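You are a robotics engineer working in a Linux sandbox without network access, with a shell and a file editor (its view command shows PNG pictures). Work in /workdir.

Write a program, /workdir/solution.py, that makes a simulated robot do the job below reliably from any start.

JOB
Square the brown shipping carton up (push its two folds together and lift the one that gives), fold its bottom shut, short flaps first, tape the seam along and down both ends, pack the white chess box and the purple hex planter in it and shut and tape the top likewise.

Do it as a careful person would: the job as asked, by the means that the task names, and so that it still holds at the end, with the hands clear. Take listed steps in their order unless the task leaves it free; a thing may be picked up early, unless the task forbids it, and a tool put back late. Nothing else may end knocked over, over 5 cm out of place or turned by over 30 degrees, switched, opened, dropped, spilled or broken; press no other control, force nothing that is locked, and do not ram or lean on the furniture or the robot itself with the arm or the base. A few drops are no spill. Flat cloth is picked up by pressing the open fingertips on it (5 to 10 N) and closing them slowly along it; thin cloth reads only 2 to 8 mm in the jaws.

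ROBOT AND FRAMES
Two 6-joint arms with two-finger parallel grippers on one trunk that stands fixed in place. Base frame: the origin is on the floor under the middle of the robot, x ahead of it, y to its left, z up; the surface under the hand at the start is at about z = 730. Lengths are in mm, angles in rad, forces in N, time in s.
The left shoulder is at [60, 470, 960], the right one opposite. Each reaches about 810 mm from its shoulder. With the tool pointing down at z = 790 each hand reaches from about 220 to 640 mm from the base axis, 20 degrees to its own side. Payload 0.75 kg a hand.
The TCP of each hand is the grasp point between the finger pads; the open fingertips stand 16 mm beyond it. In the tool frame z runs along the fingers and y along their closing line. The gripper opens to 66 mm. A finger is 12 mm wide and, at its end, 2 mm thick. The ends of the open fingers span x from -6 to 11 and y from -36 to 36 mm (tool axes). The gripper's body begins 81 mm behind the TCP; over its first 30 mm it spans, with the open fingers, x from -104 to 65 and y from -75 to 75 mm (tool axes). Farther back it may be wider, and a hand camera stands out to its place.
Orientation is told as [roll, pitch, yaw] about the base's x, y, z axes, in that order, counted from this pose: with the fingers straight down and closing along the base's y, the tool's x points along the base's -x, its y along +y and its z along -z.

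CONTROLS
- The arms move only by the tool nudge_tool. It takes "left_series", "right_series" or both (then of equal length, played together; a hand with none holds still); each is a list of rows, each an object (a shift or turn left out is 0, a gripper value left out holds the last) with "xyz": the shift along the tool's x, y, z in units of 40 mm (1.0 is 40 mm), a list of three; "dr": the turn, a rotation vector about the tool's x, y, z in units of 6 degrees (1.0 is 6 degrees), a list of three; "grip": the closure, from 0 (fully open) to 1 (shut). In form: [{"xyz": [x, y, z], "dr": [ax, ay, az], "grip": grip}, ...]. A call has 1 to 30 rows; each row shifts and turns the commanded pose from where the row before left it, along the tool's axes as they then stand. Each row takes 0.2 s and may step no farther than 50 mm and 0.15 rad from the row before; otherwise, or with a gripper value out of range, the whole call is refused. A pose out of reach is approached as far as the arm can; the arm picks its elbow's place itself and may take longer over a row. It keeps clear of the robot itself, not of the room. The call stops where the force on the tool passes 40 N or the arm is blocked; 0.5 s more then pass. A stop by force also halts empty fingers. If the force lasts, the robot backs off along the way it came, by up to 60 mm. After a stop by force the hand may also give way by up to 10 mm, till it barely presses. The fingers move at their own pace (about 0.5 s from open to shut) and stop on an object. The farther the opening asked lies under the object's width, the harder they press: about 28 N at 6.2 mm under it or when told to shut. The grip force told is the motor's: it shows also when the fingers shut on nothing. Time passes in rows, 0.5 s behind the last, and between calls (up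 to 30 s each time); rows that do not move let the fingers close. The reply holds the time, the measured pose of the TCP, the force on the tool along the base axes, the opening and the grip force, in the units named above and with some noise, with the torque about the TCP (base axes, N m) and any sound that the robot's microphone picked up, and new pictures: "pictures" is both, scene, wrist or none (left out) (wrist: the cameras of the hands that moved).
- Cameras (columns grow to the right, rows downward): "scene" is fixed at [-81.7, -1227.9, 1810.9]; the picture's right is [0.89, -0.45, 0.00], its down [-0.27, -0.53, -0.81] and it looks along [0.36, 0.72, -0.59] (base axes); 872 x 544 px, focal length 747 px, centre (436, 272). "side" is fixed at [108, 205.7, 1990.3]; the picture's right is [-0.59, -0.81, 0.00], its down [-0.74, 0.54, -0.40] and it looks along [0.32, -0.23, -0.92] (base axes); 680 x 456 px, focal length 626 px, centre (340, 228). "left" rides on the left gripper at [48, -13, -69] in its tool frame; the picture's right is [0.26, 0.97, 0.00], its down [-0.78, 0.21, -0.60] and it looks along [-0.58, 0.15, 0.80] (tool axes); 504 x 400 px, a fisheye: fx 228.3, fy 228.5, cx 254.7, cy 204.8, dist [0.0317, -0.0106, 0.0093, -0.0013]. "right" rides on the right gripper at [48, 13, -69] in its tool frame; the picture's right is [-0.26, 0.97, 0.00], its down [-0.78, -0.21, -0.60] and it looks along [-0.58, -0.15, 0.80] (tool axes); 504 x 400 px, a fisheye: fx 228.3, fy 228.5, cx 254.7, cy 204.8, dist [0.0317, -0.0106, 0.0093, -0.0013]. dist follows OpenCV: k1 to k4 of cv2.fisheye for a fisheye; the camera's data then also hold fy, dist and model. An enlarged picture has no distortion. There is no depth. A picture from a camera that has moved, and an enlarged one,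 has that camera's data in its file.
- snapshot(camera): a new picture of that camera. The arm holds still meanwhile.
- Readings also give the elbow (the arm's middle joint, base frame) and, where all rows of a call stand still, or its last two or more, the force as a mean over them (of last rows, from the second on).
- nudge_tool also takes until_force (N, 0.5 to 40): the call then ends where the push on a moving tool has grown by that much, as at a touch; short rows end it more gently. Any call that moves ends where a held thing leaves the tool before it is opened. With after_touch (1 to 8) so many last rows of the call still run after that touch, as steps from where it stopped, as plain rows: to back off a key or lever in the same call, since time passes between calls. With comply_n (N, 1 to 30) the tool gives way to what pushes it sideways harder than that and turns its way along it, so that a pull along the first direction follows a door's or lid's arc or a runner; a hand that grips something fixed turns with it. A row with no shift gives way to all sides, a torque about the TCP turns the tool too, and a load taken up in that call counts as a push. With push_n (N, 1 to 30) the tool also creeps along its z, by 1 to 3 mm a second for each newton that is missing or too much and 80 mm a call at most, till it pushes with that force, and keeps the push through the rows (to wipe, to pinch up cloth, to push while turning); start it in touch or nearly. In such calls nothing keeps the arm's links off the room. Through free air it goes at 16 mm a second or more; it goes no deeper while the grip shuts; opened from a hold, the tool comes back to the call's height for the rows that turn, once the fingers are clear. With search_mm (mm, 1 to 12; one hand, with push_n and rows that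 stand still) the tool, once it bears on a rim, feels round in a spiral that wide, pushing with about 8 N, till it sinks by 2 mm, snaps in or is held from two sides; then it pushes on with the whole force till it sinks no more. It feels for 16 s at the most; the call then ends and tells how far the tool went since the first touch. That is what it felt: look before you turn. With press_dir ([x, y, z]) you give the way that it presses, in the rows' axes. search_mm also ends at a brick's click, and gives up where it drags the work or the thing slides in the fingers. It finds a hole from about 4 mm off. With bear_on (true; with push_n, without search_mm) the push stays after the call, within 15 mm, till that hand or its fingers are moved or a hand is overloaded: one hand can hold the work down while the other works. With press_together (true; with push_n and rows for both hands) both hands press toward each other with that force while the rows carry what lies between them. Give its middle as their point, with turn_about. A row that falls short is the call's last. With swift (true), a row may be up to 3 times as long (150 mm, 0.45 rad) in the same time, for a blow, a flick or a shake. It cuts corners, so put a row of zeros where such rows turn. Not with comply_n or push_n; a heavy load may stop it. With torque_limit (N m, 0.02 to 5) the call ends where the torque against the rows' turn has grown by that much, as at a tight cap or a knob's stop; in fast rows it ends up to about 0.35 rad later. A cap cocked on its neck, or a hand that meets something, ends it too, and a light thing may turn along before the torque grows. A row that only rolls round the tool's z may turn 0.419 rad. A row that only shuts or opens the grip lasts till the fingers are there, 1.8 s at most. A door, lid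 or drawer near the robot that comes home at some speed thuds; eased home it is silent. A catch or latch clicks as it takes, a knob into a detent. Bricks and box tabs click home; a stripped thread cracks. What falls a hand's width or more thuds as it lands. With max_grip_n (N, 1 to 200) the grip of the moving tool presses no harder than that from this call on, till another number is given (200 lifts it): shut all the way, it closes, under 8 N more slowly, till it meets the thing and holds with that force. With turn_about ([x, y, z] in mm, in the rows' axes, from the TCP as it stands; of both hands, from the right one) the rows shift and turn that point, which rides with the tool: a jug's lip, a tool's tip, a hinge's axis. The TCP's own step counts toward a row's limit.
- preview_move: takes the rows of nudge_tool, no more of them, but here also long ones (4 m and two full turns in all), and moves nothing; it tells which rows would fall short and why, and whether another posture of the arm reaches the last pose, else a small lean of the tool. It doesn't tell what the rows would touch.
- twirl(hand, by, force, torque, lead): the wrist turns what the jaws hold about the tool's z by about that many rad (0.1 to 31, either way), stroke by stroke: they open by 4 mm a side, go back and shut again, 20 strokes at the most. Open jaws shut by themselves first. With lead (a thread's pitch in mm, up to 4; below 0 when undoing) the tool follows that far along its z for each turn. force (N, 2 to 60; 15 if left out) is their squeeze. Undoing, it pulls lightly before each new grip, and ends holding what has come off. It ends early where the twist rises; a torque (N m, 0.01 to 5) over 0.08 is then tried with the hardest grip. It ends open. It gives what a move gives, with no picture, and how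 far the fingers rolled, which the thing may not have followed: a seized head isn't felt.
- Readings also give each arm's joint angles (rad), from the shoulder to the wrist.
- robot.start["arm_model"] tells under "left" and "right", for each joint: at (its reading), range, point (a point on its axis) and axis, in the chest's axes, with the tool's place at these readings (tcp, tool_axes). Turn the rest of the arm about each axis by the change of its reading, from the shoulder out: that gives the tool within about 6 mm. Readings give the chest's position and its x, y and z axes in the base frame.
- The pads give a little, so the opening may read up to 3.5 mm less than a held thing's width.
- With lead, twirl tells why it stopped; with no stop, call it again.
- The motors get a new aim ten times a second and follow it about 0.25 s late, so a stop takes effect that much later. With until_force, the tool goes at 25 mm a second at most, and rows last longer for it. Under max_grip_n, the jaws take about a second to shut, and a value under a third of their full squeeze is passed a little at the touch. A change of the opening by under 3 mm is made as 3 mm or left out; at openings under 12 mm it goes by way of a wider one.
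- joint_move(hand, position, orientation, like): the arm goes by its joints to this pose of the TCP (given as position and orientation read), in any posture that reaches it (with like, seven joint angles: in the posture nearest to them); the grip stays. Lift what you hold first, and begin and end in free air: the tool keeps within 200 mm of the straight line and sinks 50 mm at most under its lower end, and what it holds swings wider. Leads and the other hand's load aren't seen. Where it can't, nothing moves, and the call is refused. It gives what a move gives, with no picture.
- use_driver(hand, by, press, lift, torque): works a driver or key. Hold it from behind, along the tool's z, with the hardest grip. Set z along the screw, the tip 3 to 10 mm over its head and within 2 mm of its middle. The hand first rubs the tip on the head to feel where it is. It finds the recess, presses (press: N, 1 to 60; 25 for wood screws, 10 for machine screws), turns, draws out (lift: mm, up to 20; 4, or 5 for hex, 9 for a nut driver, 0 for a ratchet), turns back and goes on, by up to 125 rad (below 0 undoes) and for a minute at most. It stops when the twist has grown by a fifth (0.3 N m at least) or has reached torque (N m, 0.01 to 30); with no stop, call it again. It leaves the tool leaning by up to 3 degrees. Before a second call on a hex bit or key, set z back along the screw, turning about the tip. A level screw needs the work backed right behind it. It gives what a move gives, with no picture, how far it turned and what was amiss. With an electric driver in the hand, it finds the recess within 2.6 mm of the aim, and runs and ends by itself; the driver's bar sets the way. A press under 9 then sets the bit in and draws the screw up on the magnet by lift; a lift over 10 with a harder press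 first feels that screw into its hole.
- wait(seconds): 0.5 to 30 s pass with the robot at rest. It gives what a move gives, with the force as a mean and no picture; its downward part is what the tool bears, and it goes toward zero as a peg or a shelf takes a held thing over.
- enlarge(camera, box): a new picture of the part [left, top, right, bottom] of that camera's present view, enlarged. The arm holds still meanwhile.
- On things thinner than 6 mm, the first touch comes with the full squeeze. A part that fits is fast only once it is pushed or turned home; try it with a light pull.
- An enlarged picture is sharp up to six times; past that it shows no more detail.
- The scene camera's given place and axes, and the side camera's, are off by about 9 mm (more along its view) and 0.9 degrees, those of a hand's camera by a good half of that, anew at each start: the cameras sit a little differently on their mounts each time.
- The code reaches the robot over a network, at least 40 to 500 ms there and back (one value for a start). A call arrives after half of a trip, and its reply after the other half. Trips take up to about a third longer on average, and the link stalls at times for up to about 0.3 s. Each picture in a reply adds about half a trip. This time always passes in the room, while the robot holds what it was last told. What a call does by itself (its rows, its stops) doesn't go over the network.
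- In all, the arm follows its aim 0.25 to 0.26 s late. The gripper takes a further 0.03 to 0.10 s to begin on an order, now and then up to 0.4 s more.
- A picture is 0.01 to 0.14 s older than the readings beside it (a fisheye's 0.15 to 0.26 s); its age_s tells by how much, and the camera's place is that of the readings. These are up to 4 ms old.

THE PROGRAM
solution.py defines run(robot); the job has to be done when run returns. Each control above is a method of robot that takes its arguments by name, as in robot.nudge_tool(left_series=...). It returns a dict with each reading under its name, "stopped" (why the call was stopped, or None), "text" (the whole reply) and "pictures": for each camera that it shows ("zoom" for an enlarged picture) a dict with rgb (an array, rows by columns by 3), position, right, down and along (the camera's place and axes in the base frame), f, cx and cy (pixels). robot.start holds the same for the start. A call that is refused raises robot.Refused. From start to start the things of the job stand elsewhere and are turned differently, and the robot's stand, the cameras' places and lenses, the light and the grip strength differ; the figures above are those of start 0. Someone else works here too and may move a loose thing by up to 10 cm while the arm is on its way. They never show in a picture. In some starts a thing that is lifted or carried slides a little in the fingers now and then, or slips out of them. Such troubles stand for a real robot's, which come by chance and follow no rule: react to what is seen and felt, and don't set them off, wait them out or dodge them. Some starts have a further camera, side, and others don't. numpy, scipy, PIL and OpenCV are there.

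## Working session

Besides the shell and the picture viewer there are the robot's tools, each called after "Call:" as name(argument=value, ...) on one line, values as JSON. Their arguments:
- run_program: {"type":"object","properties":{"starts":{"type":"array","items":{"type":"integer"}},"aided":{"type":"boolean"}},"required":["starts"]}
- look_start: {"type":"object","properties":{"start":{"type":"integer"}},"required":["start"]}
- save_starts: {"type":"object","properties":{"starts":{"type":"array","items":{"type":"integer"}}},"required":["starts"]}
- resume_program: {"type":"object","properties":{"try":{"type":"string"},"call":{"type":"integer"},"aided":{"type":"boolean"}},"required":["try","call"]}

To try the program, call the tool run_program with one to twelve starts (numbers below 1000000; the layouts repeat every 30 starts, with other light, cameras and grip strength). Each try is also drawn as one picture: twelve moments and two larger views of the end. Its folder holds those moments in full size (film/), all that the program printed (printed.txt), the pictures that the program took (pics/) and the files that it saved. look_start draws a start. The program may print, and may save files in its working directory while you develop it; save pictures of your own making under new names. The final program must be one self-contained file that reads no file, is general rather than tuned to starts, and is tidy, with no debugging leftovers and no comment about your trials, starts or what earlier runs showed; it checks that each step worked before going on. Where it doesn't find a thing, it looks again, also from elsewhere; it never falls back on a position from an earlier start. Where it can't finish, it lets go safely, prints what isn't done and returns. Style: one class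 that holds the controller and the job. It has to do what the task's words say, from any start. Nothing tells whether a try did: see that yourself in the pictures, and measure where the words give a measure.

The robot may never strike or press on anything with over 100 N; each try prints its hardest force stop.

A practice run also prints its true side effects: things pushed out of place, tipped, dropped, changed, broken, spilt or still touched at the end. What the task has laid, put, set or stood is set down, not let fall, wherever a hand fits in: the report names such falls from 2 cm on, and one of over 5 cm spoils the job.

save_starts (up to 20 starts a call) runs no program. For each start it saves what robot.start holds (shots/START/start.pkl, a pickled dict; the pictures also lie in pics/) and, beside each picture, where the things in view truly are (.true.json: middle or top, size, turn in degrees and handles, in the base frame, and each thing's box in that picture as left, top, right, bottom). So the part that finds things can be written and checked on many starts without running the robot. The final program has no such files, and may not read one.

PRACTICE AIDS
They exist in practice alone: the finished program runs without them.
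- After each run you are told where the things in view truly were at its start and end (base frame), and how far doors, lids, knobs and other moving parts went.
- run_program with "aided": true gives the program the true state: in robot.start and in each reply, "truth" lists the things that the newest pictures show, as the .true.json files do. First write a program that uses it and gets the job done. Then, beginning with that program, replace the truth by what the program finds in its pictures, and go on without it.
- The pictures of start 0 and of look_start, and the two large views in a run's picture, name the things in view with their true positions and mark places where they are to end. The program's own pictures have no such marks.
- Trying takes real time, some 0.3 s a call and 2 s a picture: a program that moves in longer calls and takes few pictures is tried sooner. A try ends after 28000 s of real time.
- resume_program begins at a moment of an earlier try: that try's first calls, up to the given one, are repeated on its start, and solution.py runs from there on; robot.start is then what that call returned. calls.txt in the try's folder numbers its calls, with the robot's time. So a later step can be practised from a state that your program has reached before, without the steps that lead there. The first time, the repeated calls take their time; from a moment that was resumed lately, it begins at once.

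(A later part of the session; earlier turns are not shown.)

```bash
cd /workdir; cat src/00_head.py src/10_arm.py
```

```text
"""Squares a flat carton, shuts and tapes its bottom, packs it, and shuts and tapes its top.

Lengths are in mm, forces in N; angles are in degrees unless they belong to a joint.
"""
from collections import namedtuple
from contextlib import suppress
from itertools import dropwhile, product
from types import SimpleNamespace

import cv2
import numpy as np
from scipy.spatial import ConvexHull
from scipy.spatial.distance import cdist
from scipy.spatial.transform import Rotation

X, Y, Z = np.eye(3)
LEVEL = np.array([1.0, 1.0, 0.0])
DOWN = np.diag([-1.0, 1.0, -1.0])
HANDS = ("left", "right")
TABLE = 730.0
Unfinished, Slipped = RuntimeError, InterruptedError

# A pose of the TCP, with the closure of the grip and the force with which the hand is to push there.
Way = namedtuple("Way", "p R grip push", defaults=(None, None))
# A convex body in its place, with the weights of log red, green and blue by which it stands out (None: it only hides).
Part = namedtuple("Part", "body p R tint")
# The middle and axes of the carton (x along the long walls, y along the tube), the angle between its walls, and
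# how far its flaps are folded: those at the -y and the +y end, each on the -x, +x, -z and +z wall.
Carton = namedtuple("Carton", "p R angle flaps")


def vec(*values):
    return np.array(values if len(values) > 1 else values[0], float)


def norm(v):
    return float(np.linalg.norm(v))


def unit(v):
    return vec(v) / norm(v)


def sin(degrees):
    return np.sin(np.radians(degrees))


def cos(degrees):
    return np.cos(np.radians(degrees))


def wrap(degrees, period=360.0):
    return (degrees + period / 2) % period - period / 2


def heading(v):
    return float(np.degrees(np.arctan2(v[1], v[0])))


def toward(degrees):
    return vec(cos(degrees), sin(degrees), 0)


def spin(rotation_vector):
    return cv2.Rodrigues(vec(rotation_vector))[0]


def swing(axis, angles):
    """The rotations about a unit axis by any array of angles in rad."""
    K = np.cross(np.eye(3), axis)
    angles = np.asarray(angles)[..., None, None]
    return np.eye(3) + np.sin(angles) * K + (1 - np.cos(angles)) * (K @ K)


def turn(axis, degrees):
    return spin(unit(axis) * np.radians(degrees))


def twist(R):
    return Rotation.from_matrix(R).as_rotvec()


def frame(z, y):
    """The rotation whose z axis is z and whose y axis is as near to y as can be."""
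    z = unit(z)
    y = unit(y - z * (y @ z))
    return np.column_stack([np.cross(y, z), y, z])


def solid(corners, spacing=9.0, above=-np.inf):
    """A convex body: its faces, and points along its edges (above a height) with the two faces that meet at each."""
    hull = ConvexHull(vec(corners))
    samples = []
    for face, (triangle, neighbours) in enumerate(zip(hull.simplices, hull.neighbors)):
        for k, other in enumerate(neighbours):
            sides = hull.equations[[face, other]]
            if other > face and sides[0, :3] @ sides[1, :3] < 0.998:
                a, b = hull.points[np.delete(triangle, k)]
                count = round(norm(b - a) / spacing) if max(a[2], b[2]) > above else 0
                samples += [(a + (b - a) * (i + 0.5) / count, unit(b - a), sides) for i in range(count)]
    points, tangents, sides = map(np.array, zip(*samples))
    return SimpleNamespace(faces=np.unique(hull.equations.round(5), axis=0), half=np.abs(hull.points).max(0), corners=hull.points,
                           points=points, tangents=tangents, sides=sides)


def block(*size):
    return solid(vec(list(product((-0.5, 0.5), repeat=3))) * size)


def hiding(parts):
    return [part._replace(tint=None) for part in parts]


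def prism(radius, height, sides):
    return solid([toward(360 * k / sides) * radius + Z * z * height for k in range(sides) for z in (-0.5, 0.5)])


class CartonPacker:
    """The controller of the two arms, the vision, and the job."""

    # ------------------------------------------------------------------ the arms

    SHOULDER = {"left": vec(60, 470, 960), "right": vec(60, -470, 960)}
    UPPER_ARM, FOREARM, HAND, ELBOW_OFFSET = 305.94, 300.0, 200.0, 0.1974
    JOINT_LOW = vec(-3.054, -1.815, 0.035, -3.054, -1.832, -3.054)
    JOINT_HIGH = vec(3.054, 1.2217, 3.106, 3.054, 2.199, 3.054)
    STIFFNESS = vec(43, 265, 227, 10.4, 37.1, 10.4)  # N m per rad
    FRICTION = vec(4.5, 10, 9.5, 3.5, 3, 6) / 1000  # rad by which a joint trails its aim
    UNBORNE = vec(0, 11, 6, 2, 3, 0)  # weight at the hand that each joint's motor doesn't make up for
    EFFORT = vec(450, 450, 350, 120, 160, 60)  # mm of way that a rad of each joint counts as
    FINGERTIP = vec(4, 0, 16)

    def __init__(self, robot):
        self.robot = robot
        self.reading = dict(robot.start)
        self.sounds = []
        self.errors = {h: np.zeros(12) for h in HANDS}  # of the six joints' readings, and of the camera's mount
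        self.aim = {h: self.forward(h, self.angles(h)) for h in HANDS}
        self.goal = {h: Way(*self.pose(h)) for h in HANDS}
        self.lead = {h: np.zeros(6) for h in HANDS}
        self.trim = {h: np.zeros(3) for h in HANDS}
        self.point = {h: self.FINGERTIP for h in HANDS}
        self.load = {h: None for h in HANDS}
        self.held = {h: np.zeros((0, 4)) for h in HANDS}
        self.carried = {h: None for h in HANDS}
        self.adrift = set(HANDS)
        self.tone = {h: np.zeros(3) for h in HANDS}
        self.things = {}
        self.places, self.grasps = {}, {}
        self.carton = None
        self.pinned = None  # the carton's middle, from the left fingertips while these press on it
        self.gun, self.swivel, self.gun_home, self.gun_fallen = None, 0.0, None, False
        self.dice = np.random.default_rng(0)

    def links(self, hand, q):
        """The point and axis of each joint, and the pose of the TCP, at these joint angles."""
        side = 1 if hand == "right" else -1
        p, R, joints = self.SHOULDER[hand], np.eye(3), []
        chain = ((side * Z, 0, 0), (Y, self.ELBOW_OFFSET, self.UPPER_ARM), (Y, -self.ELBOW_OFFSET, self.FOREARM),
                 (side * Z, 0, 0), (Y, 0, 0), (side * Z, 0, self.HAND))
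        for angle, (axis, offset, length) in zip(np.moveaxis(q, -1, 0), chain):
            joints.append((p, R @ axis))
            R = R @ (swing(axis, angle + offset) if angle.ndim else spin(axis * (angle + offset)))
            p = p + R[..., 2] * length
        return joints, p, R

    def forward(self, hand, q):
        return self.links(hand, q)[1:]

    def joints(self, hand, p, R):
        """The joint angles for a pose of the TCP, or None where the arm is too short."""
        side = 1 if hand == "right" else -1
        w = p - R[:, 2] * self.HAND - self.SHOULDER[hand]
        bend = (w @ w - self.UPPER_ARM ** 2 - self.FOREARM ** 2) / (2 * self.UPPER_ARM * self.FOREARM)
        if abs(bend) > 0.985:
            return None
        elbow = np.arccos(bend)
        waist = np.arctan2(w[1], w[0])
        pitch = (np.arctan2(np.hypot(w[0], w[1]), w[2])
                 - np.arctan2(self.FOREARM * np.sin(elbow), self.UPPER_ARM + self.FOREARM * bend))
        M = (spin(Z * waist) @ spin(Y * (pitch + elbow))).T @ R
        return vec(side * waist, pitch - self.ELBOW_OFFSET, elbow + self.ELBOW_OFFSET,
                   side * np.arctan2(M[1, 2], M[0, 2]), np.arccos(np.clip(M[2, 2], -1, 1)),
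                   side * np.arctan2(M[2, 1], -M[2, 0]))

    def spare(self, hand, q):
        """How far, in rad, these joint angles stay from their limits, from a straight elbow and from a wrist flip."""
        q = q - self.errors[hand][:6]
        return min((q - self.JOINT_LOW).min(), (self.JOINT_HIGH - q).min(), q[..., 4].min() - 0.15, q[..., 2].min() - 0.4)

    def margin(self, hand, ways):
        """What the joints have to spare along these poses."""
        Q = [self.joints(hand, w[0], w[1]) for w in ways]
        if any(q is None for q in Q):
            return -9.0
        return -1.0 if len(Q) > 1 and np.abs(np.diff(Q, axis=0)).max() > 2.0 else self.spare(hand, vec(Q))

    def choose(self, hand, plans, ignore=None):
        """Of (cost, poses) plans, the poses that are cheapest once joint limits and nearby things are counted."""
        best = (np.inf, None)
        for cost, ways in sorted(plans, key=lambda plan: plan[0]):
            margin = self.margin(hand, ways) if cost < best[0] else -1
            if margin > 0.02:
                cost += 200 * max(0, 0.2 - margin)
                if ignore is not None:
                    gap = self.clearance(hand, vec([self.joints(hand, w.p, w.R) for w in ways]), ignore).min()
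                    cost += 3 * max(0, 12 - gap) if gap > -20 else np.inf
                best = min(best, (cost, ways), key=lambda plan: plan[0])
        if best[1] is None:
            raise Unfinished(f"the {hand} hand has no posture for the next move")
        return best[1]

    def angles(self, hand):
        return np.delete(vec(self.reading[hand + "_joint angles"]), 2)

    def true_angles(self, hand):
        return self.angles(hand) + self.errors[hand][:6]

    def pose(self, hand):
        """Where the TCP truly is, by the readings and their known errors."""
        return self.forward(hand, self.true_angles(hand))

    def tip(self, hand):
        p, R = self.pose(hand)
        return p + R @ self.point[hand]

    def width(self, hand):
        return self.reading[hand + "_width"]

    def call(self, name, **arguments):
        reply = getattr(self.robot, name)(**arguments)
        self.reading.update(reply)
        self.sounds += [line for line in reply.get("text", "").split("\n") if line.startswith("heard")]
        return reply

    def leverage(self, hand, q, point):
        """By how many rad each joint gives for each newton at a point of the tool."""
        joints, p, R = self.links(hand, q)
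        return vec([np.cross(axis, p + R @ point - at) for at, axis in joints]) / 1000 / self.STIFFNESS[:, None]

    def sag(self, hand, q):
        """By how much the joints give under the arm's weight and its load."""
        sag = self.leverage(hand, q, -100 * Z)[:, 2] * self.UNBORNE
        if self.load[hand] is not None:
            sag += self.leverage(hand, q, self.load[hand][0])[:, 2] * self.load[hand][1]
        return sag

    def felt(self, hand):
        """The force with which a hand pushes at its working point, going by how far its soft joints give."""
        q = self.true_angles(hand)
        give = self.joints(hand, *self.aim[hand]) - self.angles(hand) - self.sag(hand, q)
        slopes = self.leverage(hand, q, self.point[hand]) / self.FRICTION[:, None]
        return np.linalg.solve(slopes.T @ slopes + np.eye(3) / 100, slopes.T @ (give / self.FRICTION))

    def between(self, hand, a, b, share, by_joints):
        """The pose that lies this share of the way from a to b."""
        if by_joints:
            qa, qb = self.joints(hand, a.p, a.R), self.joints(hand, b.p, b.R)
            if qa is None or qb is None:
                raise Unfinished(f"the {hand} hand can't reach {b.p.round()}")
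            p, R = self.forward(hand, qa + (qb - qa) * share)
        else:
            p, R = a.p + (b.p - a.p) * share, a.R @ spin(twist(a.R.T @ b.R) * share)
        pushes = [np.zeros(3) if w.push is None else w.push for w in (a, b)]
        return Way(p, R, b.grip, pushes[0] + (pushes[1] - pushes[0]) * share)

    def sample(self, routes, step, by_joints):
        """Cuts the hands' routes into equally many poses that lie at most step apart."""
        poses = {h: [] for h in routes}
        last = {h: self.goal[h] for h in routes}
        for i in range(max(map(len, routes.values()))):
            ends = {h: Way(*route[min(i, len(route) - 1)]) for h, route in routes.items()}
            count = 1
            for h, end in ends.items():
                probe = [self.between(h, last[h], end, k / 6, by_joints) for k in range(7)]
                for a, b in zip(probe, probe[1:]):
                    count = max(count, 6 * norm(b.p - a.p) / step, 6 * norm(twist(a.R.T @ b.R)) / 0.135,
                                6 * norm(b.push - a.push) / 4)
            count = int(np.ceil(count - 1e-6))
            for h, end in ends.items():
                poses[h] += [self.between(h, last[h], end, (k + 1) / count, by_joints) for k in range(count)]
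            last = ends
        return poses

    def aims(self, hand, poses):
        """What has to be commanded for the soft, sticking joints to pass through these poses."""
        before = self.joints(hand, self.goal[hand].p, self.goal[hand].R)
        lead, aims = self.lead[hand], []
        for way in poses:
            q = self.joints(hand, way.p, way.R)
            trimmed = self.joints(hand, way.p + self.trim[hand], way.R)
            if q is None or trimmed is None or np.abs(q - before).max() > 1.2:
                raise Unfinished(f"the {hand} hand can't reach {way.p.round()}")
            lead = np.clip(lead + 4 * (q - before), -self.FRICTION, self.FRICTION)
            aimed = (trimmed - self.errors[hand][:6] + lead + self.sag(hand, q)
                     + self.leverage(hand, q, self.point[hand]) @ way.push)
            limited = np.clip(aimed, self.JOINT_LOW + 0.01, self.JOINT_HIGH - 0.01)
            if np.abs(limited - aimed).max() > 0.08:
                raise Unfinished(f"the {hand} hand can't reach {way.p.round()}")
            aims.append(Way(*self.forward(hand, limited), way.grip))
            before = q
        return aims, lead

    def move(self, left=None, right=None, step=42.0, by_joints=False, **options):
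        """Moves one hand or both through the given poses; tells whether they got to the end."""
        routes = {h: r if isinstance(r, list) else [r] for h, r in zip(HANDS, (left, right)) if r is not None}
        poses = self.sample(routes, step, by_joints)
        planned = {h: self.aims(h, poses[h]) for h in routes}
        rows, reached = {h: [] for h in routes}, []
        last = {h: Way(*self.aim[h]) for h in routes}
        for ends in zip(*(planned[h][0] for h in routes)):
            ends = dict(zip(routes, ends))
            count = int(1 + max(max(norm(e.p - last[h].p) / 49, norm(twist(last[h].R.T @ e.R)) / 0.148)
                                for h, e in ends.items()))
            for k in range(count):
                for h, end in ends.items():
                    a, b = last[h], self.between(h, last[h], end, 1 / (count - k), False)
                    row = {"xyz": (a.R.T @ (b.p - a.p) / 40).tolist(),
                           "dr": (np.degrees(twist(a.R.T @ b.R)) / 6).tolist()}
                    rows[h].append(row if b.grip is None else {**row, "grip": float(b.grip)})
                    last[h] = b
                reached.append(dict(last))
        for first in range(0, len(reached), 30):
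            series = {h + "_series": rows[h][first:first + 30] for h in routes}
            reply = self.call("nudge_tool", **series, **options)
            if reply["stopped"] or "out of reach" in reply["text"] or "fell short" in reply["text"]:
                self.recover(routes)
                return False
            for h in routes:
                self.aim[h] = reached[first:first + 30][-1][h][:2]
        for h in routes:
            self.goal[h], self.lead[h] = poses[h][-1], planned[h][1]
        self.check_hands()
        return True

    def recover(self, moved):
        """After a stop, which slackens both hands: anchors them, and has one that was pressing at rest press again."""
        pressing = {h: (self.goal[h], self.trim[h]) for h in HANDS if h not in moved and np.any(self.goal[h].push)}
        self.call("wait", seconds=1)
        self.adrift.update(HANDS)
        self.anchor()
        self.check_hands()
        for hand, (way, self.trim[hand]) in pressing.items():
            self.move(**{hand: way}, step=6)

    def anchor(self, like=None):
        """Tells each hand whose aim is no longer known exactly, in absolute terms, to stay where it is."""
        for hand in sorted(self.adrift):
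            self.goal[hand], self.lead[hand], self.trim[hand] = Way(*self.pose(hand)), np.zeros(6), np.zeros(3)
            p, R = self.aim[hand] = self.forward(hand, self.angles(hand) + self.sag(hand, self.true_angles(hand)))
            with suppress(self.robot.Refused):
                self.call("joint_move", hand=hand, position=p.tolist(),
                          like=np.insert(self.angles(hand) if like is None else like, 2, 0).tolist(),
                          orientation=Rotation.from_matrix(R @ DOWN).as_euler("xyz").tolist())
                self.adrift.discard(hand)

    def lag(self, hand):
        """How far the hand's working point still is from where it was sent."""
        return self.goal[hand].p + self.goal[hand].R @ self.point[hand] - self.tip(hand)

    def shifted(self, hand, by=(0, 0, 0), grip=None):
        return Way(self.goal[hand].p + vec(by), self.goal[hand].R, grip)

    def grip(self, hand, closure, force=200):
        return self.move(**{hand: self.goal[hand]._replace(grip=closure)}, max_grip_n=force)

    def settle(self, hand, tolerance=2.0, axes=np.eye(3)):
        """Corrects the aim of a hand that is free along these axes till it is where it was sent."""
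        for _ in range(3):
            lag = self.lag(hand) @ axes.T @ axes
            if norm(lag) < tolerance:
                return
            self.trim[hand] = np.clip(self.trim[hand] + lag, -15, 15)
            self.move(**{hand: self.goal[hand]})

    def at_tip(self, point, R, grip=None, push=None):
        """The pose that puts the middle of the fingertips at a point."""
        return Way(point - R @ self.FINGERTIP, R, grip, push)

    # ------------------------------------------------------------------ ways through the room

    # Balls (x, y, z, radius, in the tool's axes) that fill a shut hand; the first four move with the fingers.
    BALLS = vec((3, 4, 0, 16), (3, -4, 0, 16), (0, 22, -42, 25), (0, -22, -42, 25), (0, 58, -90, 25), (0, -58, -90, 25),
                (0, 0, -95, 30), (54, 0, -85, 20), (-82, 0, -105, 34), (-40, 0, -120, 30), (0, 0, -145, 38),
                (0, 0, -200, 45))
    ROOM = {"table": [Part(block(1400, 2000, 200), vec(400, 0, TABLE - 100), np.eye(3), None)],
            "platform": [Part(block(600, 1500, 300), vec(-110, 0, 690), np.eye(3), None)]}

    def balls(self, hand, q, with_load=True):
        """Middles and radii of balls that fill the arm, the hand and what it holds."""
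        joints, p, R = self.links(hand, q)
        local = np.vstack([self.BALLS, self.held[hand][:None if with_load else 0]])
        local[:4, 1] += np.sign(local[:4, 1]) * self.width(hand) / 2
        shoulder, elbow, wrist = (joints[k][0] for k in (1, 2, 4))
        arm = [wrist + (elbow - wrist) * share for share in (0.25, 0.5, 0.75, 1)] + [(elbow + shoulder) / 2]
        return (np.concatenate([p[..., None, :] + local[:, :3] @ np.swapaxes(R, -1, -2), np.stack(arm, -2)], -2),
                np.append(local[:, 3], np.full(len(arm), 48)))

    def clearance(self, hand, q, ignore=()):
        """How far the arm keeps from the room, the things in it and the other arm."""
        middles, radii = self.balls(hand, q)
        other = HANDS[hand == "left"]
        others, other_radii = self.balls(other, self.true_angles(other))
        gaps = [(cdist(middles.reshape(-1, 3), others) - other_radii - 12).min(1).reshape(middles.shape[:-1])]
        for part in (part for name, parts in {**self.ROOM, **self.things}.items() if name not in ignore for part in parts):
            beyond = np.abs((middles - part.p) @ part.R) - part.body.half
            gaps.append(np.linalg.norm(np.maximum(beyond, 0), axis=-1) + np.minimum(beyond.max(-1), 0))
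        return (np.min(gaps, 0) - radii).min(-1)

    def route(self, hand, way):
        """Joint angles on a short way to a pose that keeps clear of everything."""
        ends = [self.joints(hand, w.p, w.R) for w in (self.goal[hand], way)]
        if ends[0] is None or ends[1] is None:
            raise Unfinished(f"the {hand} hand can't reach {way.p.round()}")
        first, last = ends
        at_ends = self.clearance(hand, vec(ends))
        shares = np.linspace(0, 1, 9)[1:, None]

        def costs(vias):
            stops = np.concatenate([np.broadcast_to(first, (len(vias), 1, 6)), vias,
                                    np.broadcast_to(last, (len(vias), 1, 6))], 1)
            q = (stops[:, :-1, None] + np.diff(stops, axis=1)[:, :, None] * shares).reshape(len(vias), -1, 6)
            wanted = np.minimum(32, np.minimum(*(gap - 3 + 0.2 * np.linalg.norm((q - end) * self.EFFORT, axis=-1)
                                                 for gap, end in zip(at_ends, ends))))
            outreach = np.sin(q[..., 1] + self.ELBOW_OFFSET) + np.sin(q[..., 1] + q[..., 2])
            lack = np.maximum(wanted - self.clearance(hand, q), 100 * (0.45 - outreach)).max(1).clip(0)
            height = self.forward(hand, q)[0][..., 2].mean(1) if self.carried[hand] else 0
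            return np.linalg.norm(np.diff(stops, axis=1) * self.EFFORT, axis=-1).sum(1) + 60 * lack + 2 * height, lack

        best = first + (last - first) * vec(1 / 3, 2 / 3)[:, None]
        if costs(best[None])[1][0] == 0:
            return [last]
        dice = self.dice
        low, high = np.maximum(self.JOINT_LOW + 0.15, vec(-9, -9, 0.6, -9, 0.3, -9)), self.JOINT_HIGH - 0.15
        for scale in (1, 1, 0.6, 0.4, 0.25, 0.15, 0.1):
            vias = best + scale * (dice.normal(size=(160, 2, 6)) + dice.normal(size=(160, 1, 6))) * 90 / self.EFFORT.clip(200)
            vias[:20] = vec(ends) + dice.normal(size=(20, 2, 6)) * 0.08 - vec(0, 0.3, 0, 0, 0, 0)
            vias = np.concatenate([best[None], np.clip(vias, low, high)])
            cost, lack = costs(vias)
            best = vias[cost.argmin()]
        if lack[cost.argmin()] > 14:
            raise Unfinished(f"the {hand} hand finds no free way to {way.p.round()}")
        return [*best, last]

    def travel(self, hand, way, step=42.0):
        """Takes a hand to a pose through free air."""
        self.trim[hand] = np.zeros(3)
        for _ in range(3):
            if self.angles(hand)[4] < 0:  # the wrist has flipped
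                self.adrift = {hand}
                self.anchor(like=self.joints(hand, *self.aim[hand]))
            ways = [Way(*self.forward(hand, q), way.grip) for q in self.route(hand, way)]
            if self.move(**{hand: ways}, by_joints=True, step=step):
                if hand not in self.adrift:
                    return
                self.anchor()
        raise Unfinished(f"the {hand} hand is held up on its way to {way.p.round()}")
```

```bash
cd /workdir; cat src/50_flat.py
```

```text
    # ------------------------------------------------------------------ from flat to standing

    FLAT_PLACE, FLAT_HEADING = vec(412, -165, 0), -90.0

    def see_flat(self):
        views = []
        for side in (vec(-0.2, -0.3, 1), vec(-0.5, 0.2, 1), vec(0.2, -0.6, 1)):
            views.append(self.peek("right", self.carton.p, side, 320))
            found = self.fit_carton(views, self.carton)
            for place in self.spot("carton", views)[:int(found.share < 0.8)]:
                place[2] -= 180 * round((place[2] - heading(self.carton.R[:, 0])) / 180)
                found = self.fit_carton(views, self.flat(*place))
            if found.share > 0.8 and found.count > 50:
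                return self.note_carton(found.carton)
        raise Unfinished("the flat carton isn't to be seen")

    def pressing(self, hand, points):
        """The poses in which shut fingers, leaning no more than they must, pass through these points."""
        out = unit((np.mean(points, 0) - self.SHOULDER[hand]) * LEVEL)
        frames = [(tilt, frame(out * sin(tilt) - Z * cos(tilt), np.cross(Z, out))) for tilt in (12, 20, 28, 36, 44)]
        return self.choose(hand, [(tilt, [self.at_tip(p, R, 1) for p in points]) for tilt, R in frames])

    def slide_flat(self, spots, to, by):
        """Presses on the flat at spots (by hand, from its middle), and so moves it and turns it."""
        middle = self.carton.p * LEVEL + Z * (TABLE + 12)
        ways = {h: self.pressing(h, [middle + (to - middle) * LEVEL * share + turn(Z, by * share) @ spot
                                     for share in np.linspace(0, 1, 5)]) for h, spot in spots.items()}
        for h, (first, *_) in ways.items():
            self.travel(h, first._replace(p=first.p + Z * 35))
        if self.move(**{h: w[0]._replace(push=-Z * 9) for h, w in ways.items()}, step=12):
            self.move(**{h: [way._replace(push=-Z * 9) for way in w] for h, w in ways.items()}, step=16)
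        self.move(**{h: [self.shifted(h, Z * z) for z in (0, 2, 5, 10, 45)] for h in ways})
        self.note_carton(self.flat(*to[:2], heading(self.carton.R[:, 0]) + by))

    def arrange_flat(self):
        """Lays the flat between the hands, its bottom flaps toward the robot."""
        for _ in range(14):
            by, off = wrap(self.FLAT_HEADING - heading(self.carton.R[:, 0])), (self.carton.p - self.FLAT_PLACE) * LEVEL
            if abs(by) < 5 and abs(off[0]) < 15 and abs(off[1]) < 30:
                return
            if abs(by) < 5 or norm(off - Y * 40) > 70:
                self.slide_flat({"right": np.zeros(3)}, self.FLAT_PLACE + Y * 40 * (abs(by) >= 5), 0)
            else:
                stroke = by / np.ceil(abs(by) / 55)
                line = toward(90 - stroke / 2)
                self.slide_flat({"left": line * 100, "right": line * -80}, self.FLAT_PLACE + Y * 40 * (stroke != by), stroke)
                self.travel("left", Way(vec(400, 150, 920), DOWN))
            self.see_flat()
        raise Unfinished("the flat carton can't be laid straight")

    def see_carton(self, hand, sides, distance=300, angles=(), **freedom):
        """Looks at the carton from these sides, and from more till the pictures agree with one shape and place."""
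        views = [self.peek(hand, self.carton.p + Z * 30, side, distance) for side in sides]
        guesses = [self.carton._replace(angle=angle) for angle in angles or [self.carton.angle]]
        best = self.fit_carton(views, guesses[0], **freedom, reaches=(36, 24, 16, 10, 6, 4, 3))
        for side in (Z, turn(Z, 60) @ sides[0], turn(Z, -60) @ sides[0], None):
            if best.share > 0.7:
                self.note_carton(best.carton)
                return views
            if side is not None:
                views.append(self.peek(hand, self.carton.p, side, distance + 60))
                points = self.grid(self.carton.p[2] - TABLE)
                card = self.likeness(views, points, self.MARKS["carton"][0]) > 0
                card &= np.linalg.norm(points - self.carton.p, axis=-1) < 300
                middle = points[card].mean(0) if card.any() else self.carton.p
                best = max((self.fit_carton(views, guess, **freedom, reaches=(40, 32, 24, 16, 10, 6))
                            for guess in [best.carton, *guesses, *(guess._replace(p=middle) for guess in guesses)]),
                           key=lambda found: found.share)
                best = self.fit_carton(views, best.carton, **freedom)
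        raise Unfinished("the carton isn't as expected")

    def bar_left_fold(self):
        """Plants the left fingertips on the table beside the left fold."""
        u = self.carton.R[:, 0]
        fold = (self.carton.p - u * (self.LENGTH + self.WIDTH * cos(self.carton.angle)) / 2) * LEVEL + Z * TABLE
        above, near, planted = self.choose("left", [
            (0, [self.at_tip(fold - u * gap + Z * z, frame(u * sin(40) - Z * cos(40), side * u), 1)
                 for gap, z in ((30, 35), (10, 9), (10, 1))]) for side in (1, -1)])
        self.travel("left", above)
        self.move(left=near, step=12)
        self.move(left=planted._replace(push=-Z * 7), step=4)

    def fork(self, crease, angle, tilt, push, out=0, up=0, inner=False):
        """The open right hand with a fingertip at the right fold, when the walls stand at an angle."""
        u = self.carton.R[:, 0]
        R = turn(u, min(tilt - 4, 0) * -1.2) @ frame(-u * sin(tilt) - Z * cos(tilt), -u)
        fold = crease + (u * cos(angle) + Z * sin(angle)) * self.WIDTH
        return Way(fold + u * out + Z * up - R @ vec(2.5, 33 if inner else -33, 16), R, 0, push)

    # For each try at opening the flat: how far above its hinge the right finger meets the fold, and its push.
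    OPENINGS = ((0.5, 8), (-0.3, 9), (1, 9), (0.3, 11), (-1.3, 10), (1.9, 10), (-0.5, 12), (0.8, 12))

    def see_tube(self):
        self.see_carton("right", [vec(-1, -0.2, 0.8), vec(-0.2, -0.6, 1)], angles=(self.carton.angle, 60, 30), angle=15)

    def lift_right_fold(self):
        """Pushes the two folds together and lifts the right one till the walls part; gives the crease below it and their angle."""
        planted, up = self.goal["left"], -4

        def crease():
            middle = self.carton.p * LEVEL + Z * (TABLE + self.PLY)
            return middle + u * ((self.tip("left") - middle) @ u + self.LENGTH + 3)

        def edge():
            p, R = self.pose("right")
            return p + R @ vec(2.5, -33, 16)

        def bracing(force):
            return planted._replace(push=planted.push + u * force * 0.6)

        for height, force in self.OPENINGS * 2:
            u, start = self.carton.R[:, 0], self.carton.angle if self.carton.angle > 4.5 else 2
            ajar, lifted = start > 25, np.clip(start + 20, 32, 87)
            up, force = (-8, 2) if ajar else (up, force)
            self.travel("right", self.fork(crease(), start, 22, None, 32, 30))
            for _ in range(4):
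                self.move(left=planted, right=self.fork(crease(), start, 22, None, 28, up), step=10)
                self.settle("right", 0.8)
                self.move(left=[planted, bracing(force)], step=6,
                          right=[self.fork(crease(), start, 22, push, out, up) for push, out in ((None, 4), (-u * force, -6))])
                miss = 0 if ajar else edge()[2] - crease()[2] - self.WIDTH * sin(start) - height
                self.probe(f"pushed {up:.1f} z{edge()[2]-TABLE:.1f}")
                if abs(miss) < 1.2:
                    break
                up = np.clip(up - np.clip(0.6 * miss, -2, 2), -8, 2)
            if abs(miss) < 3:
                before = norm(edge() - self.tip("left"))
                self.move(right=[self.fork(crease(), start + (lifted - start) * share, 22, -u * force * (1 - share ** 2 / 2), 0, up)
                                 for share in (0.25, 0.5, 0.75, 1)], left=bracing(force / 2), step=5)
                spans = [norm(X * self.LENGTH + toward(angle) * self.WIDTH) for angle in (start, lifted)]
                shortened = before - norm(edge() - self.tip("left"))
                self.probe(f"lifted {shortened:.1f}")
                if ajar or abs(shortened - spans[0] + spans[1]) < 5:
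                    self.move(left=planted)
                    return crease(), lifted
                self.move(right=[self.fork(crease(), angle, 22, None, out) for angle, out in ((16, 7), (4, 4))], step=12)
            self.move(left=planted, right=[self.fork(crease(), start, 22, None, 28, above) for above in (2, 30)], step=12)
            self.see_tube()
        raise Unfinished("the flat carton doesn't open")

    def overfold(self, crease, start):
        """Leads the right fold round till the walls stand square, and presses them on to their stop to set the creases."""
        u = self.carton.R[:, 0]
        self.move(right=[self.fork(crease, angle, min(22, 43 - angle * 0.35), -u * 1.5, 0, -4)
                         for angle in np.linspace(start, 89, 6)[1:]], step=8)
        self.move(right=self.fork(crease, 89, 6, -Z * 13, -65, self.PLY, inner=True), step=4)
        self.probe("pressed")
        self.move(left=[self.shifted("left", by) for by in (Z * 12, Z * 50 - u * 60, Z * 130 - u * 170)], step=25)
        self.probe("left off")
        self.move(right=[self.fork(crease, angle, tilt, -Z * press, -65, self.PLY, inner=True) for angle, tilt, press in (
            (98, 4, 12), (107, 2, 10), (116, -4, 8), (125, -9, 6), (135, -9, 6), (135, -9, 9))], step=10)
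        self.probe("over")
        self.call("wait", seconds=4)
        self.move(right=[self.fork(crease, angle, -9, None, -65, self.PLY + up, inner=True)
                         for angle, up in ((134, 0), (122, 2), (110, 6), (100, 14), (95, 50))], step=12)
        self.probe("released")
        self.note_carton(self.rested(self.carton._replace(p=crease - u * self.LENGTH / 2, angle=86.0)))

    def square(self):
        for _ in range(6):
            self.bar_left_fold()
            astray = self.tip("left")[1] - self.FLAT_PLACE[1] - 190
            if astray > 45:
                self.move(left=[self.shifted("left", Z * 8), self.shifted("left", Z * 8 - Y * astray),
                                self.shifted("left", Z * 130)], step=15)
                self.note_carton(self.carton._replace(p=self.carton.p - Y * (astray - 10)))
            else:
                self.overfold(*self.lift_right_fold())
            self.see_tube()
            if self.carton.angle > 85:
                return
        raise Unfinished("the carton doesn't stay square")

    WORK_PLACE, WORK_HEADING = vec(343, -133, 0), -43.0

    def stand_up(self):
        """Pinches the upper wall through the near opening, and stands the tube on its far flaps."""
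        tube = self.carton
        u, v, _ = tube.R.T
        edge = self.hinges(tube)[3][0] - v * 120.5

        def hook(inward, height, tilt):
            along, up = v * cos(tilt) - Z * sin(tilt), v * sin(tilt) + Z * cos(tilt)
            return Way(edge + v * inward + Z * height - along * 16 + up * 33, frame(along, -up), 0)

        def raised(share, height):
            M = turn(Z, wrap(self.WORK_HEADING - heading(u)) * max(0, 2 * share - 1)) @ turn(-u, 90 * min(1, 2 * share))
            return self.rested(tube._replace(p=tube.p + (self.WORK_PLACE - tube.p) * share, R=M @ tube.R), height)

        grip = Way((edge + v * 72 - tube.p) @ tube.R, tube.R.T @ frame(v, -Z))
        self.travel("right", hook(-20, 60, 46))
        self.move(right=hook(-20, -22, 40), step=20)
        self.settle("right")
        self.move(right=[hook(10, -25, 34), hook(45, -26, 24), hook(80, -25, 14)], step=15)
        self.grip("right", 1)
        self.probe("pinched")
        self.move(right=[self.holding(raised(share, 26), grip) for share in np.linspace(0.1, 1, 19)], step=25)
        self.probe("raised")
        self.move(right=self.holding(raised(1, -1), grip), step=8)
        self.grip("right", 0.6)
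        self.move(right=self.shifted("right", Z * 120))
        self.note_carton(raised(1, 0))
        self.see_standing()
```

```bash
cd /workdir; cat src/60_flaps.py src/70_tape.py
```

```text
    # ------------------------------------------------------------------ the flaps

    def upper_end(self):
        return int(self.carton.R[2, 1] > 0)

    def rim(self):
        """The middle of the standing carton's rim, and the ways along its seam (to the left) and across it."""
        along = self.carton.R[:, 0] * np.sign(self.carton.R[:, 0] @ toward(125))
        return self.carton.p + Z * 50.5, along, np.cross(along, Z)

    def folded(self, walls, angle):
        """The carton with the upper flaps on these walls at an angle."""
        flaps = self.carton.flaps.copy()
        flaps[self.upper_end(), walls] = angle
        return self.carton._replace(flaps=flaps)

    def see_standing(self, hand="right", walls=()):
        """Updates the standing carton's place and squareness, and measures how far the flaps on these walls are folded."""
        near = unit((self.SHOULDER[hand] - self.carton.p) * LEVEL)
        views = self.see_carton(hand, [Z + 0.7 * turn(Z, bearing) @ near for bearing in (-40, 50)], 290, angle=2)
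        for wall in walls:
            guesses = [self.folded(wall, angle) for angle in (5, 25, 45, 65, 88)]
            doubt = 0.01 + 8 * (guesses[0].flaps != guesses[1].flaps)
            found = [self.fit_carton(views, guess, flaps=doubt, reaches=(10, 6, 4, 3)) for guess in guesses]
            log("   flap", wall, [(round(f.carton.flaps[self.upper_end(), wall]), int(f.score)) for f in found])
            self.note_carton(max(found, key=lambda found: found.score).carton)
        return self.carton.flaps[self.upper_end()]

    def fold(self, wall, path):
        """Runs a finger's back over a flap's edge and follows it inward.

        The path gives that finger's tip: how far inward of and above the crease, its tilt, the grip's closure,
        and the force with which it presses down so that the carton doesn't slide.
        """
        middle, out, _, half = self.hinges(self.carton)[wall]
        crease = middle + Z * half - out * self.PLY / 2

        def way(inward, height, tilt, grip, press, side, skew):
            ahead = turn(Z, skew) @ out
            along, across = ahead * sin(tilt) - Z * cos(tilt), -ahead * cos(tilt) - Z * sin(tilt)
            return self.at_tip(crease - out * inward + Z * height - across * 33 * (1 - grip), frame(along, side * across),
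                               grip, -Z * press)

        lean = self.FLAP * sin(min(self.carton.flaps[self.upper_end(), wall], 70))
        path = list(dropwhile(lambda step: step[0] < lean - 46, path))
        path.insert(0, (path[0][0] - 3, path[0][1] + 9, path[0][2], 0, 0))
        skews = (0,) if wall < 2 else range(-45, 46, 15)
        ways = self.choose("right", [(abs(skew) / 3, [way(*step, side, skew) for step in path])
                                     for side in (1, -1) for skew in skews])
        self.travel("right", ways[0]._replace(p=ways[0].p + Z * 25))
        self.move(right=ways[0], step=15)
        self.settle("right")
        self.move(right=ways[1:], step=10)
        self.probe(f"folded {wall}")

    def fold_short_flap(self, wall):
        """Folds a short flap in and pinches it against its wall, so that it springs back no farther than level."""
        self.fold(wall, [(-39, 60, 45, 0, 9), (-28, 55, 45, 0, 8), (-8, 47, 45, 0, 4),
                         (16, 38, 45, 0, 3), (36, 22, 38, 0, 2), (45, 5, 22, 0, 2), (40, -10, 8, 0, 2), (32, -22, 0, 0, 2),
                         (20, -22, 0, 0.45, 0), (8, -22, 0, 0.75, 0), (5, -22, 0, 1, 0)])
        self.grip("right", 0.5)
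        self.move(right=self.shifted("right", Z * 125))
        self.note_carton(self.folded(wall, 88))

    def fold_long_flap(self, wall):
        self.fold(wall, [(-39, 60, 46, 0, 15), (-28, 55, 46, 0, 14), (-8, 47, 46, 0, 8),
                         (14, 38, 45, 0, 6), (30, 24, 35, 0, 6), (43, 11, 25, 0, 6), (48, 2, 18, 0, 7)])
        inward = -self.hinges(self.carton)[wall][1]
        self.move(right=[self.shifted("right", by) for by in (Z * 28 - inward * 4, Z * 75 - inward * 18)], step=20)
        self.note_carton(self.folded(wall, 43))

    def fold_flaps(self):
        """Folds the short flaps level, then the long ones as far as they stay."""
        _, along, across = self.rim()
        outward = [hinge[1] for hinge in self.hinges(self.carton)]
        order = sorted((0, 1), key=lambda wall: -outward[wall] @ along) + sorted((2, 3), key=lambda wall: outward[wall] @ across)
        for wall in order:
            fold, enough = (self.fold_short_flap, 72) if wall < 2 else (self.fold_long_flap, 34)
            for _ in range(5):
                if self.carton.flaps[self.upper_end(), wall] > enough:
                    break
                self.place_carton(3)
                fold(wall)
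                self.see_standing("right", [wall])
            else:
                raise Unfinished("a flap doesn't stay folded")

    # ------------------------------------------------------------------ the tape

    END = LENGTH / 2 + PLY
    # The stretches of the tape: the roller's station for each piece that sticks, its last, the gun's pitch, and its force.
    STRETCHES = ((-END - vec(48, 33, 16), -END - 15, -55, 2.6), (17.5 * np.arange(12) - 103, 95, 10, 6.5),
                 (END + vec(10, 30, 47), END + 52, 62, 2.6))
    # For each pass over a stretch: how far ahead of its stations and how far beside the seam the roller aims.
    PASSES = ((0, 0), (-5, 0), (0, 8), (0, -8))

    OPEN = vec(490, -570, TABLE)
    NOSE, STOP = vec(112, -26.4, 0), 55  # the gun swivels in the fingers till its handle meets the hand, at this tilt

    def rearing(self, place, grip, angles):
        """The hand's poses while it holds the gun's handle up by these angles and the nose stays where it lies."""
        way, nose = self.holding(place, grip), place.p + place.R @ self.NOSE
        return [Way(nose + turn(place.R[:, 1], angle) @ (way.p - nose), way.R) for angle in angles]

    def gun_grips(self):
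        return [(3 * abs(skew) + 1.5 * (40 - tilt), Way(vec(-78, -26.4, 27), turn(Z, skew) @ turn(Y, -tilt) @ DOWN @ turn(Z, 180)))
                for skew in range(-12, 13, 2) for tilt in range(8, 41, 4)]

    def lifting(self, place, grip):
        """The hand's poses from the gun lying in a place to its nose hanging clear of the table."""
        ways = self.rearing(place, grip, np.linspace(0, self.STOP + 4 - np.degrees(np.arcsin(grip.R[0, 2])), 4))
        return ways + [Way(ways[-1].p + Z * 60, ways[-1].R)]

    def take_gun(self):
        """Lifts the gun in a light grip, so that its handle swivels up against the hand, and then holds it fast."""
        for _ in range(4):
            self.find("tape gun", "right")
            grip, (*rising, above) = self.take("tape gun", "right", self.gun_grips(),
                                               lambda place, grip: [(0, self.lifting(place, grip))])
            self.gun_home = self.gun_home or self.places["tape gun"]
            self.in_hand(grip)
            self.move(right=rising, step=8)
            self.grip("right", 1)
            self.move(right=above, step=15)
            self.see_gun()
            if self.gun_sits():
                return
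            self.put_gun()
        raise Unfinished("the tape gun doesn't sit in the hand")

    def gun_sits(self):
        return self.gun.p[2] < 35 and 38 < self.swivel < self.STOP + 4

    def put_gun(self):
        """Lays the gun down, nose first, where it was found."""
        plans = [(cost, self.lifting(self.gun_home, grip)[::-1]) for cost, grip in self.gun_grips()]
        above, *sinking, down = self.choose("right", plans, ("tape gun", "table", "back of the table"))
        self.travel("right", above, 25)
        self.move(right=[*sinking, Way(down.p - Z * 3, down.R)], step=8)
        self.note("tape gun", *self.gun_home[:2])
        self.let_go("right")

    def right_gun(self):
        """Lets an overturned gun hang from its handle's end, and lays it down on its plate near its place."""
        end = vec(-168, -26.4, 28)
        grips = [(abs(tilt) + 3 * abs(skew) + side / 6, Way(end, turn(Z, skew) @ turn(Y, tilt) @ turn(Z, side)))
                 for side in (0, 180) for skew in range(-12, 13, 4) for tilt in range(-30, 41, 10)]

        def hoisting(place, grip):
            way = self.holding(place, grip)
            inward = (self.SHOULDER["right"] + X * 380 - way.p) * LEVEL
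            for share in (0.3, 0.6, 0.9):
                yield 20 * share, [Way(way.p + Z * 170, way.R), Way(way.p + Z * 330 + inward * share, way.R)]

        grip, ways = self.take("tape gun", "right", grips, hoisting)
        self.move(right=ways, step=15)
        self.probe("hanging")
        spot, side, plans = vec(540, self.gun_home.p[1] - 20, TABLE), turn(Z, 180 * (grip.R[1, 1] < 0)), []
        for yaw, tilt in product(range(-40, 11, 10), range(30, 81, 10)):
            arc = [way.p for way in self.rearing(Way(spot, turn(Z, yaw)), Way(end, DOWN), range(75, -1, -15))]
            plans.append((abs(tilt - 50) + abs(yaw + 10),
                          [Way(p, turn(Z, yaw) @ turn(Y, -lean) @ DOWN @ side)
                           for p, lean in zip([arc[0] + Z * 65] * 2 + arc, (tilt - 30, *np.linspace(tilt, 15, 7)))]))
        first, *ways = self.choose("right", plans)
        self.move(right=first, by_joints=True, step=20)
        self.probe("over")
        self.move(right=ways, step=12)
        self.probe("laid")
        self.note("tape gun", spot, turn(Z, heading(ways[-1].R[:, 2])))
        self.let_go("right")

    def fetch_gun(self):
        """Carries the fallen gun into the open, its nose away from the robot; one on its edge is tipped toward its plate."""
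        R = self.places["tape gun"].R
        nose, on_edge = unit(R[:, 0] * LEVEL), abs(R[2, 2]) < 0.5
        point, line, width = ((vec(-92, -26.4, 28), R[:, 1], None) if not on_edge else
                              (vec(-168, -26.4, 28), R[:, 2], 28) if R[2, 0] < -0.4 else (Z * 27 + R[2] * 38, R[:, 2], 52))
        grips = [(abs(tilt - 20) + 3 * abs(skew) + 4 * abs(lean),
                  Way(point, R.T @ turn(Z, skew) @ turn(nose, lean) @ frame(nose * sin(tilt) - Z * cos(tilt), side * line)))
                 for side in (1, -1) for tilt in range(-40, 41, 10)
                 for skew, lean in ((0, 0), (-6, 0), (6, 0), (0, -12), (0, 12), (0, -24), (0, 24))]
        tipped = turn(np.cross(R[:, 2], Z), 45) @ R if on_edge else R
        ends = {yaw: self.lying("tape gun", self.OPEN + toward(yaw) * 35, turn(Z, yaw - heading(nose)) @ tipped)
                for yaw in range(-180, 180, 30)}

        def carrying(place, grip):
            inward = X * min(600 - self.holding(place, grip).p[0], 0)
            for yaw, end in ends.items():
                yield abs(yaw) / 2, [self.holding(Way(at.p + by, at.R), grip)
                                     for at, by in ((place, Z * 150 + inward), (end, Z * 150), (end, 0))]

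        grip, (lifted, above, down) = self.take("tape gun", "right", grips, carrying, width)
        self.grip("right", 1)
        self.move(right=lifted, step=12)
        self.probe("hanging")
        self.travel("right", above, 25)
        self.move(right=down, step=10)
        self.probe("laid")
        self.note("tape gun", *self.lying("tape gun", self.OPEN, down.R @ grip.R.T)[:2])
        self.let_go("right")

    def restore_gun(self):
        """Sees that the gun lies in its place, and brings it back there if it has slipped out of the hand."""
        handy = True
        for _ in range(12):
            try:
                self.find("tape gun", "right")
                p, R = self.places["tape gun"][:2]
                if norm(p - self.gun_home.p) < 30 and norm(twist(R.T @ self.gun_home.R)) < 0.3:
                    self.gun_fallen = False
                    return
                crowded = self.corners("tape gun", p, R)[:, 0].min() < 270 or norm((p - self.carton.p)[:2]) < 330
                if crowded or abs(R[2, 2]) < 0.5 or not handy:
                    handy = True
                    self.fetch_gun()
                elif R[2, 2] < 0:
                    self.right_gun()
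                else:
                    self.take_gun()
                    self.put_gun()
            except (Unfinished, Slipped) as trouble:
                handy = isinstance(trouble, Slipped)
                self.put_back("right")
        raise Unfinished("the tape gun can't be laid back")

    def in_hand(self, grip, free=True):
        """Notes how the gun lies in the right hand; while it hangs free, the hand's tilt is to follow its swivel."""
        self.gun = grip
        self.bear("tape gun", "right", grip)
        self.point["right"], self.load["right"] = (self.ROLLER - grip.p) @ grip.R, ((Z * 29 - grip.p) @ grip.R, 1)
        if free:
            self.swivel = np.degrees(np.arctan2(grip.R[0, 2], -grip.R[2, 2]))

    def see_gun(self, free=True):
        turns = ((0, 0), (-12, 0), (12, 0), (0, 7), (0, -7))[:5 if free else 1]
        self.in_hand(self.see_held("tape gun", "right", self.look("right"), self.gun, (6, 1.5, 4, 4, 10, 5), turns)
                     or self.gun, free)

    def track_carton(self):
        """Follows the carton, which gives a little, by the camera or the fingertips of the hand that holds it."""
        if self.pinned is not None:
            self.note_carton(self.carton._replace(p=self.pinned + self.tip("left") * LEVEL))
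            return
        found = self.fit_carton([self.look("left")], self.carton, reaches=(40, 32, 24, 16, 10, 6, 4))
        self.note_carton(found.carton if found.share > 0.66 and found.count > 25 else self.carton)

    def on_seam(self, s):
        """The point of the seam that lies s from its middle, and the way outward; past the ends, s runs down the walls."""
        middle, along, _ = self.rim()
        down = max(abs(s) - self.END, 0)
        return middle + along * np.clip(s, -self.END, self.END) + Z * (self.PLY - down), along * np.sign(s) if down else Z

    def station(self, s, pitch, force=0, gap=0, aside=0):
        """The right hand's pose with the roller on the seam; pitch is how far the gun's nose points back along it."""
        (point, out), (_, along, across) = self.on_seam(s), self.rim()
        nose, back = -Z * cos(pitch) - along * sin(pitch), Z * sin(pitch) - along * cos(pitch)
        R = frame(across * cos(self.swivel) + nose * sin(self.swivel), -back)
        return Way(point + across * aside + out * (self.ROLLER_RADIUS + gap) - R @ self.point["right"], R, None, -out * force)

    def hover(self, *stations):
        """Takes the roller through stations (s, pitch, gap) that lie off the card."""
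        self.trim["right"] = np.zeros(3)
        self.move(right=[self.station(s, pitch, 0, gap) for s, pitch, gap in stations], step=12)

    def touch_down(self, s, pitch, force, aside):
        """Presses the roller on a station; gives the force that is felt just before the touch."""
        self.see_gun()
        self.track_carton()
        self.move(right=self.station(s, pitch, 0, 20, aside), step=12)
        self.settle("right")
        self.move(right=self.station(s, pitch, 0, 12, aside), step=5)
        self.settle("right", axes=self.rim()[2][None])
        self.sounds, idle = [], self.felt("right")
        self.move(right=self.station(s, pitch, 0, -4, aside), step=5)
        self.trim["right"] += self.rim()[2] * force * (abs(s) < self.END)
        self.roller("touch")
        self.roll(s, pitch, force, aside, idle)
        if norm(np.cross(self.lag("right"), self.on_seam(s)[1])) > 4:
            self.roll(s, pitch, force, aside, idle)
        self.sounds = ["rip"][:self.rips()]
        return idle

    def roll(self, s, pitch, force, aside, idle):
        """Rolls on to a station, and corrects track and force from there on; tells whether the roller is on the card."""
        way = self.station(s, pitch, force, -4, aside)
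        if not self.move(right=way, step=5):
            return False
        self.see_gun(free=False)
        inward, lag = unit(way.push), self.lag("right")
        amend = lag - inward * (lag @ inward)
        if abs(s) > self.END:
            slopes = self.leverage("right", self.true_angles("right"), self.point["right"]) @ inward
            amend += inward * 700 * (self.STIFFNESS @ slopes ** 2) * (force - (self.felt("right") - idle) @ inward)
        self.trim["right"] = np.clip(self.trim["right"] + 0.6 * amend, -25, 25)
        self.roller(f"{s:.0f}")
        return lag @ inward > -10 and norm(lag) < 20

    def rips(self):
        """How often tape has been heard coming off the roll: once for each short stretch that sticks."""
        return sum(sound.count("rip") for sound in self.sounds)

    def hold_flaps(self, force):
        """Presses both long flaps level, with one finger on each; the fingers close as the flaps' edges near each other."""
        middle, along, across = self.rim()
        path = ((78, 0, 0), (52, 0, 0), (40, 0.03, 0.3), (32, 0.27, 0.5), (22, 0.44, 0.7), (11, 0.54, 0.85), (3, 0.56, 1))
        above, near, *pressing = self.choose("left", [
            (0, [self.at_tip(middle + along * 50 + Z * height, R, closure, -Z * force * share) for height, closure, share in path])
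            for R in (frame(-along * sin(37) - Z * cos(37), side * across) for side in (1, -1)) if R[2, 0] < 0])
        self.travel("left", above)
        self.move(left=near, step=15)
        self.settle("left", 1.5)
        self.move(left=pressing, step=6)
        self.probe("held")
        self.pinned = None
        self.note_carton(self.folded([2, 3], 88))

    def hold_side(self):
        """Presses on the carton beside the seam, out of the gun's way."""
        middle, along, across = self.rim()
        spot, ahead = middle + along * 65 + across * 54 + Z * self.PLY, -0.46 * along - 0.89 * across
        above, near, touching, pressing = self.choose("left", [
            (0, [self.at_tip(spot + Z * height, frame(ahead * sin(58) - Z * cos(58), side * np.cross(Z, ahead)), 1, -Z * force)
                 for height, force in ((60, 0), (18, 0), (-1, 0), (-1, 12))]) for side in (1, -1)])
        self.move(left=[self.shifted("left", by) for by in (Z * 10, Z * 50 + along * 50)], step=15)
        self.travel("left", above)
        self.move(left=near, step=15)
        self.settle("left")
        self.move(left=touching, step=8)
        self.pinned = self.carton.p - self.tip("left") * LEVEL + ahead * 5
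        self.move(left=pressing, step=8)
        self.track_carton()

    def cut(self, s):
        """Tips the gun's blade into the tape till that snaps."""
        for pitch in (50, 42, 36, 30, 24):
            if not any("snap" in sound for sound in self.sounds):
                self.move(right=self.station(s, pitch, 2.5), step=8)
        self.hover((s, 35, 25))

    def lay(self, stations, limit, pitch, force):
        """Rolls over a stretch, pressing harder and creeping on where no tape is heard; the left hand makes way in time."""
        for ahead, aside in self.PASSES:
            self.hover((stations[0] + ahead, pitch, 22))
            idle = self.touch_down(stations[0] + ahead, pitch, force, aside)
            for count, s in enumerate(stations + ahead, 1):
                if self.pinned is None and s > -5:
                    self.hold_side()
                for harder, creep in ((1, 0), (1, 3), (1.2, 5), (1.4, 7), (1.6, 8)):
                    rolling = self.roll(min(s + creep, limit), pitch, force * harder, aside, idle)
                    if self.rips() >= count or not rolling:
                        break
                if not rolling or self.rips() < count - 1:
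                    break
            if self.rips() >= len(stations):
                return self.cut(s) if s > self.END else self.hover((s, pitch, 22))
            self.hover((s, pitch, 22))

    def run_tape(self):
        """Tapes up one end, along the seam and down the other end."""
        first, seam, last = self.STRETCHES
        _, along, across = self.rim()
        near = [(pitch, self.station(-125, pitch, 0, gap)) for pitch, gap in ((-45, 70), (-45, 50), (-30, 60), (-20, 60))]
        self.travel("right", self.choose("right", [
            (pitch - lean, [Way(way.p + Z * 10 - across * 3.4 * lean, turn(along, lean) @ way.R)])
            for pitch, way in near for lean in (35, 25, 15, 0)])[0], 25)
        self.see_gun()
        if not self.gun_sits():
            return
        self.hover((-125, -45, 45))
        self.lay(*first)
        self.hover((-109, -45, 22), (-108, -25, 22))
        self.lay(*seam)
        if self.pinned is not None:
            self.hover((90, 10, 22), (108, 40, 22), (109, 55, 22))
            self.lay(*last)
            self.hover((109, 35, 40), (100, 25, 70))

    def tape(self):
        """Takes the gun, does as much of the taping as can be done, and lays the gun back."""
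        self.take_gun()
        self.mark("gun")
        try:
            self.run_tape()
        except Unfinished:
            log("TAPE", traceback.format_exc()[-90:])
            with suppress(Unfinished):
                self.move(right=self.shifted("right", -self.goal["right"].R[:, 2] * 40), step=12)
        self.put_gun()

    def is_taped(self):
        """Whether the hands' cameras see the tape's colour, against the card beside it, all along the seam and its ends."""
        middle, along, across = self.rim()
        views = []
        for hand, end in zip(HANDS, (along, -along)):
            views += [self.peek(hand, middle + end * 70 - Z * 15, Z + end * lean, 240) for lean in (0.3, 1.2)]
            self.park(hand)
        self.note_carton(self.fit_carton(views, self.carton, reaches=(36, 24, 16, 10, 6, 4, 3)).carton)
        shown = []
        for s in (*(-self.END - vec(45, 29, 13)), *(17.5 * np.arange(12) - 96.25), *(self.END + vec(13, 29, 45))):
            point, out = self.on_seam(s)
            points, best = point + across * vec(-8, 0, 8, -48, 48)[:, None], -1.0
            for view in views:
                pixels, weights = self.sighting(view, points)
                if weights.all() and unit(self.camera(view.hand, view.q)[0] - point) @ out > 0.3:
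                    orange = self.pick(view.colour, pixels) @ vec(1, 0, -1)
                    best = max(best, orange[:3].mean() - orange[3:].max())
            shown.append(best)
        log("   tape", np.round(shown, 1))
        return min(shown) > 0.15

    def seal(self):
        """Shuts and tapes the end of the carton that is up."""
        for force in (19, 22, 22, 22, 24, 24):
            self.fold_flaps()
            self.mark("folded")
            self.park("right")
            self.see_standing("left")
            self.hold_flaps(force)
            self.see_standing("right")
            with suppress(Slipped):
                self.tape()
            self.move(left=[self.shifted("left", Z * z) for z in (10, 80)], step=20)
            taped = self.is_taped()
            if taped:
                self.note_carton(self.folded([0, 1, 2, 3], 90))
            else:
                self.see_standing("right", [2, 3, 2])
            self.restore_gun()
            if taped:
                return
            self.see_standing()
            self.place_carton(2)
        raise Unfinished("the tape doesn't hold the flaps shut")
```

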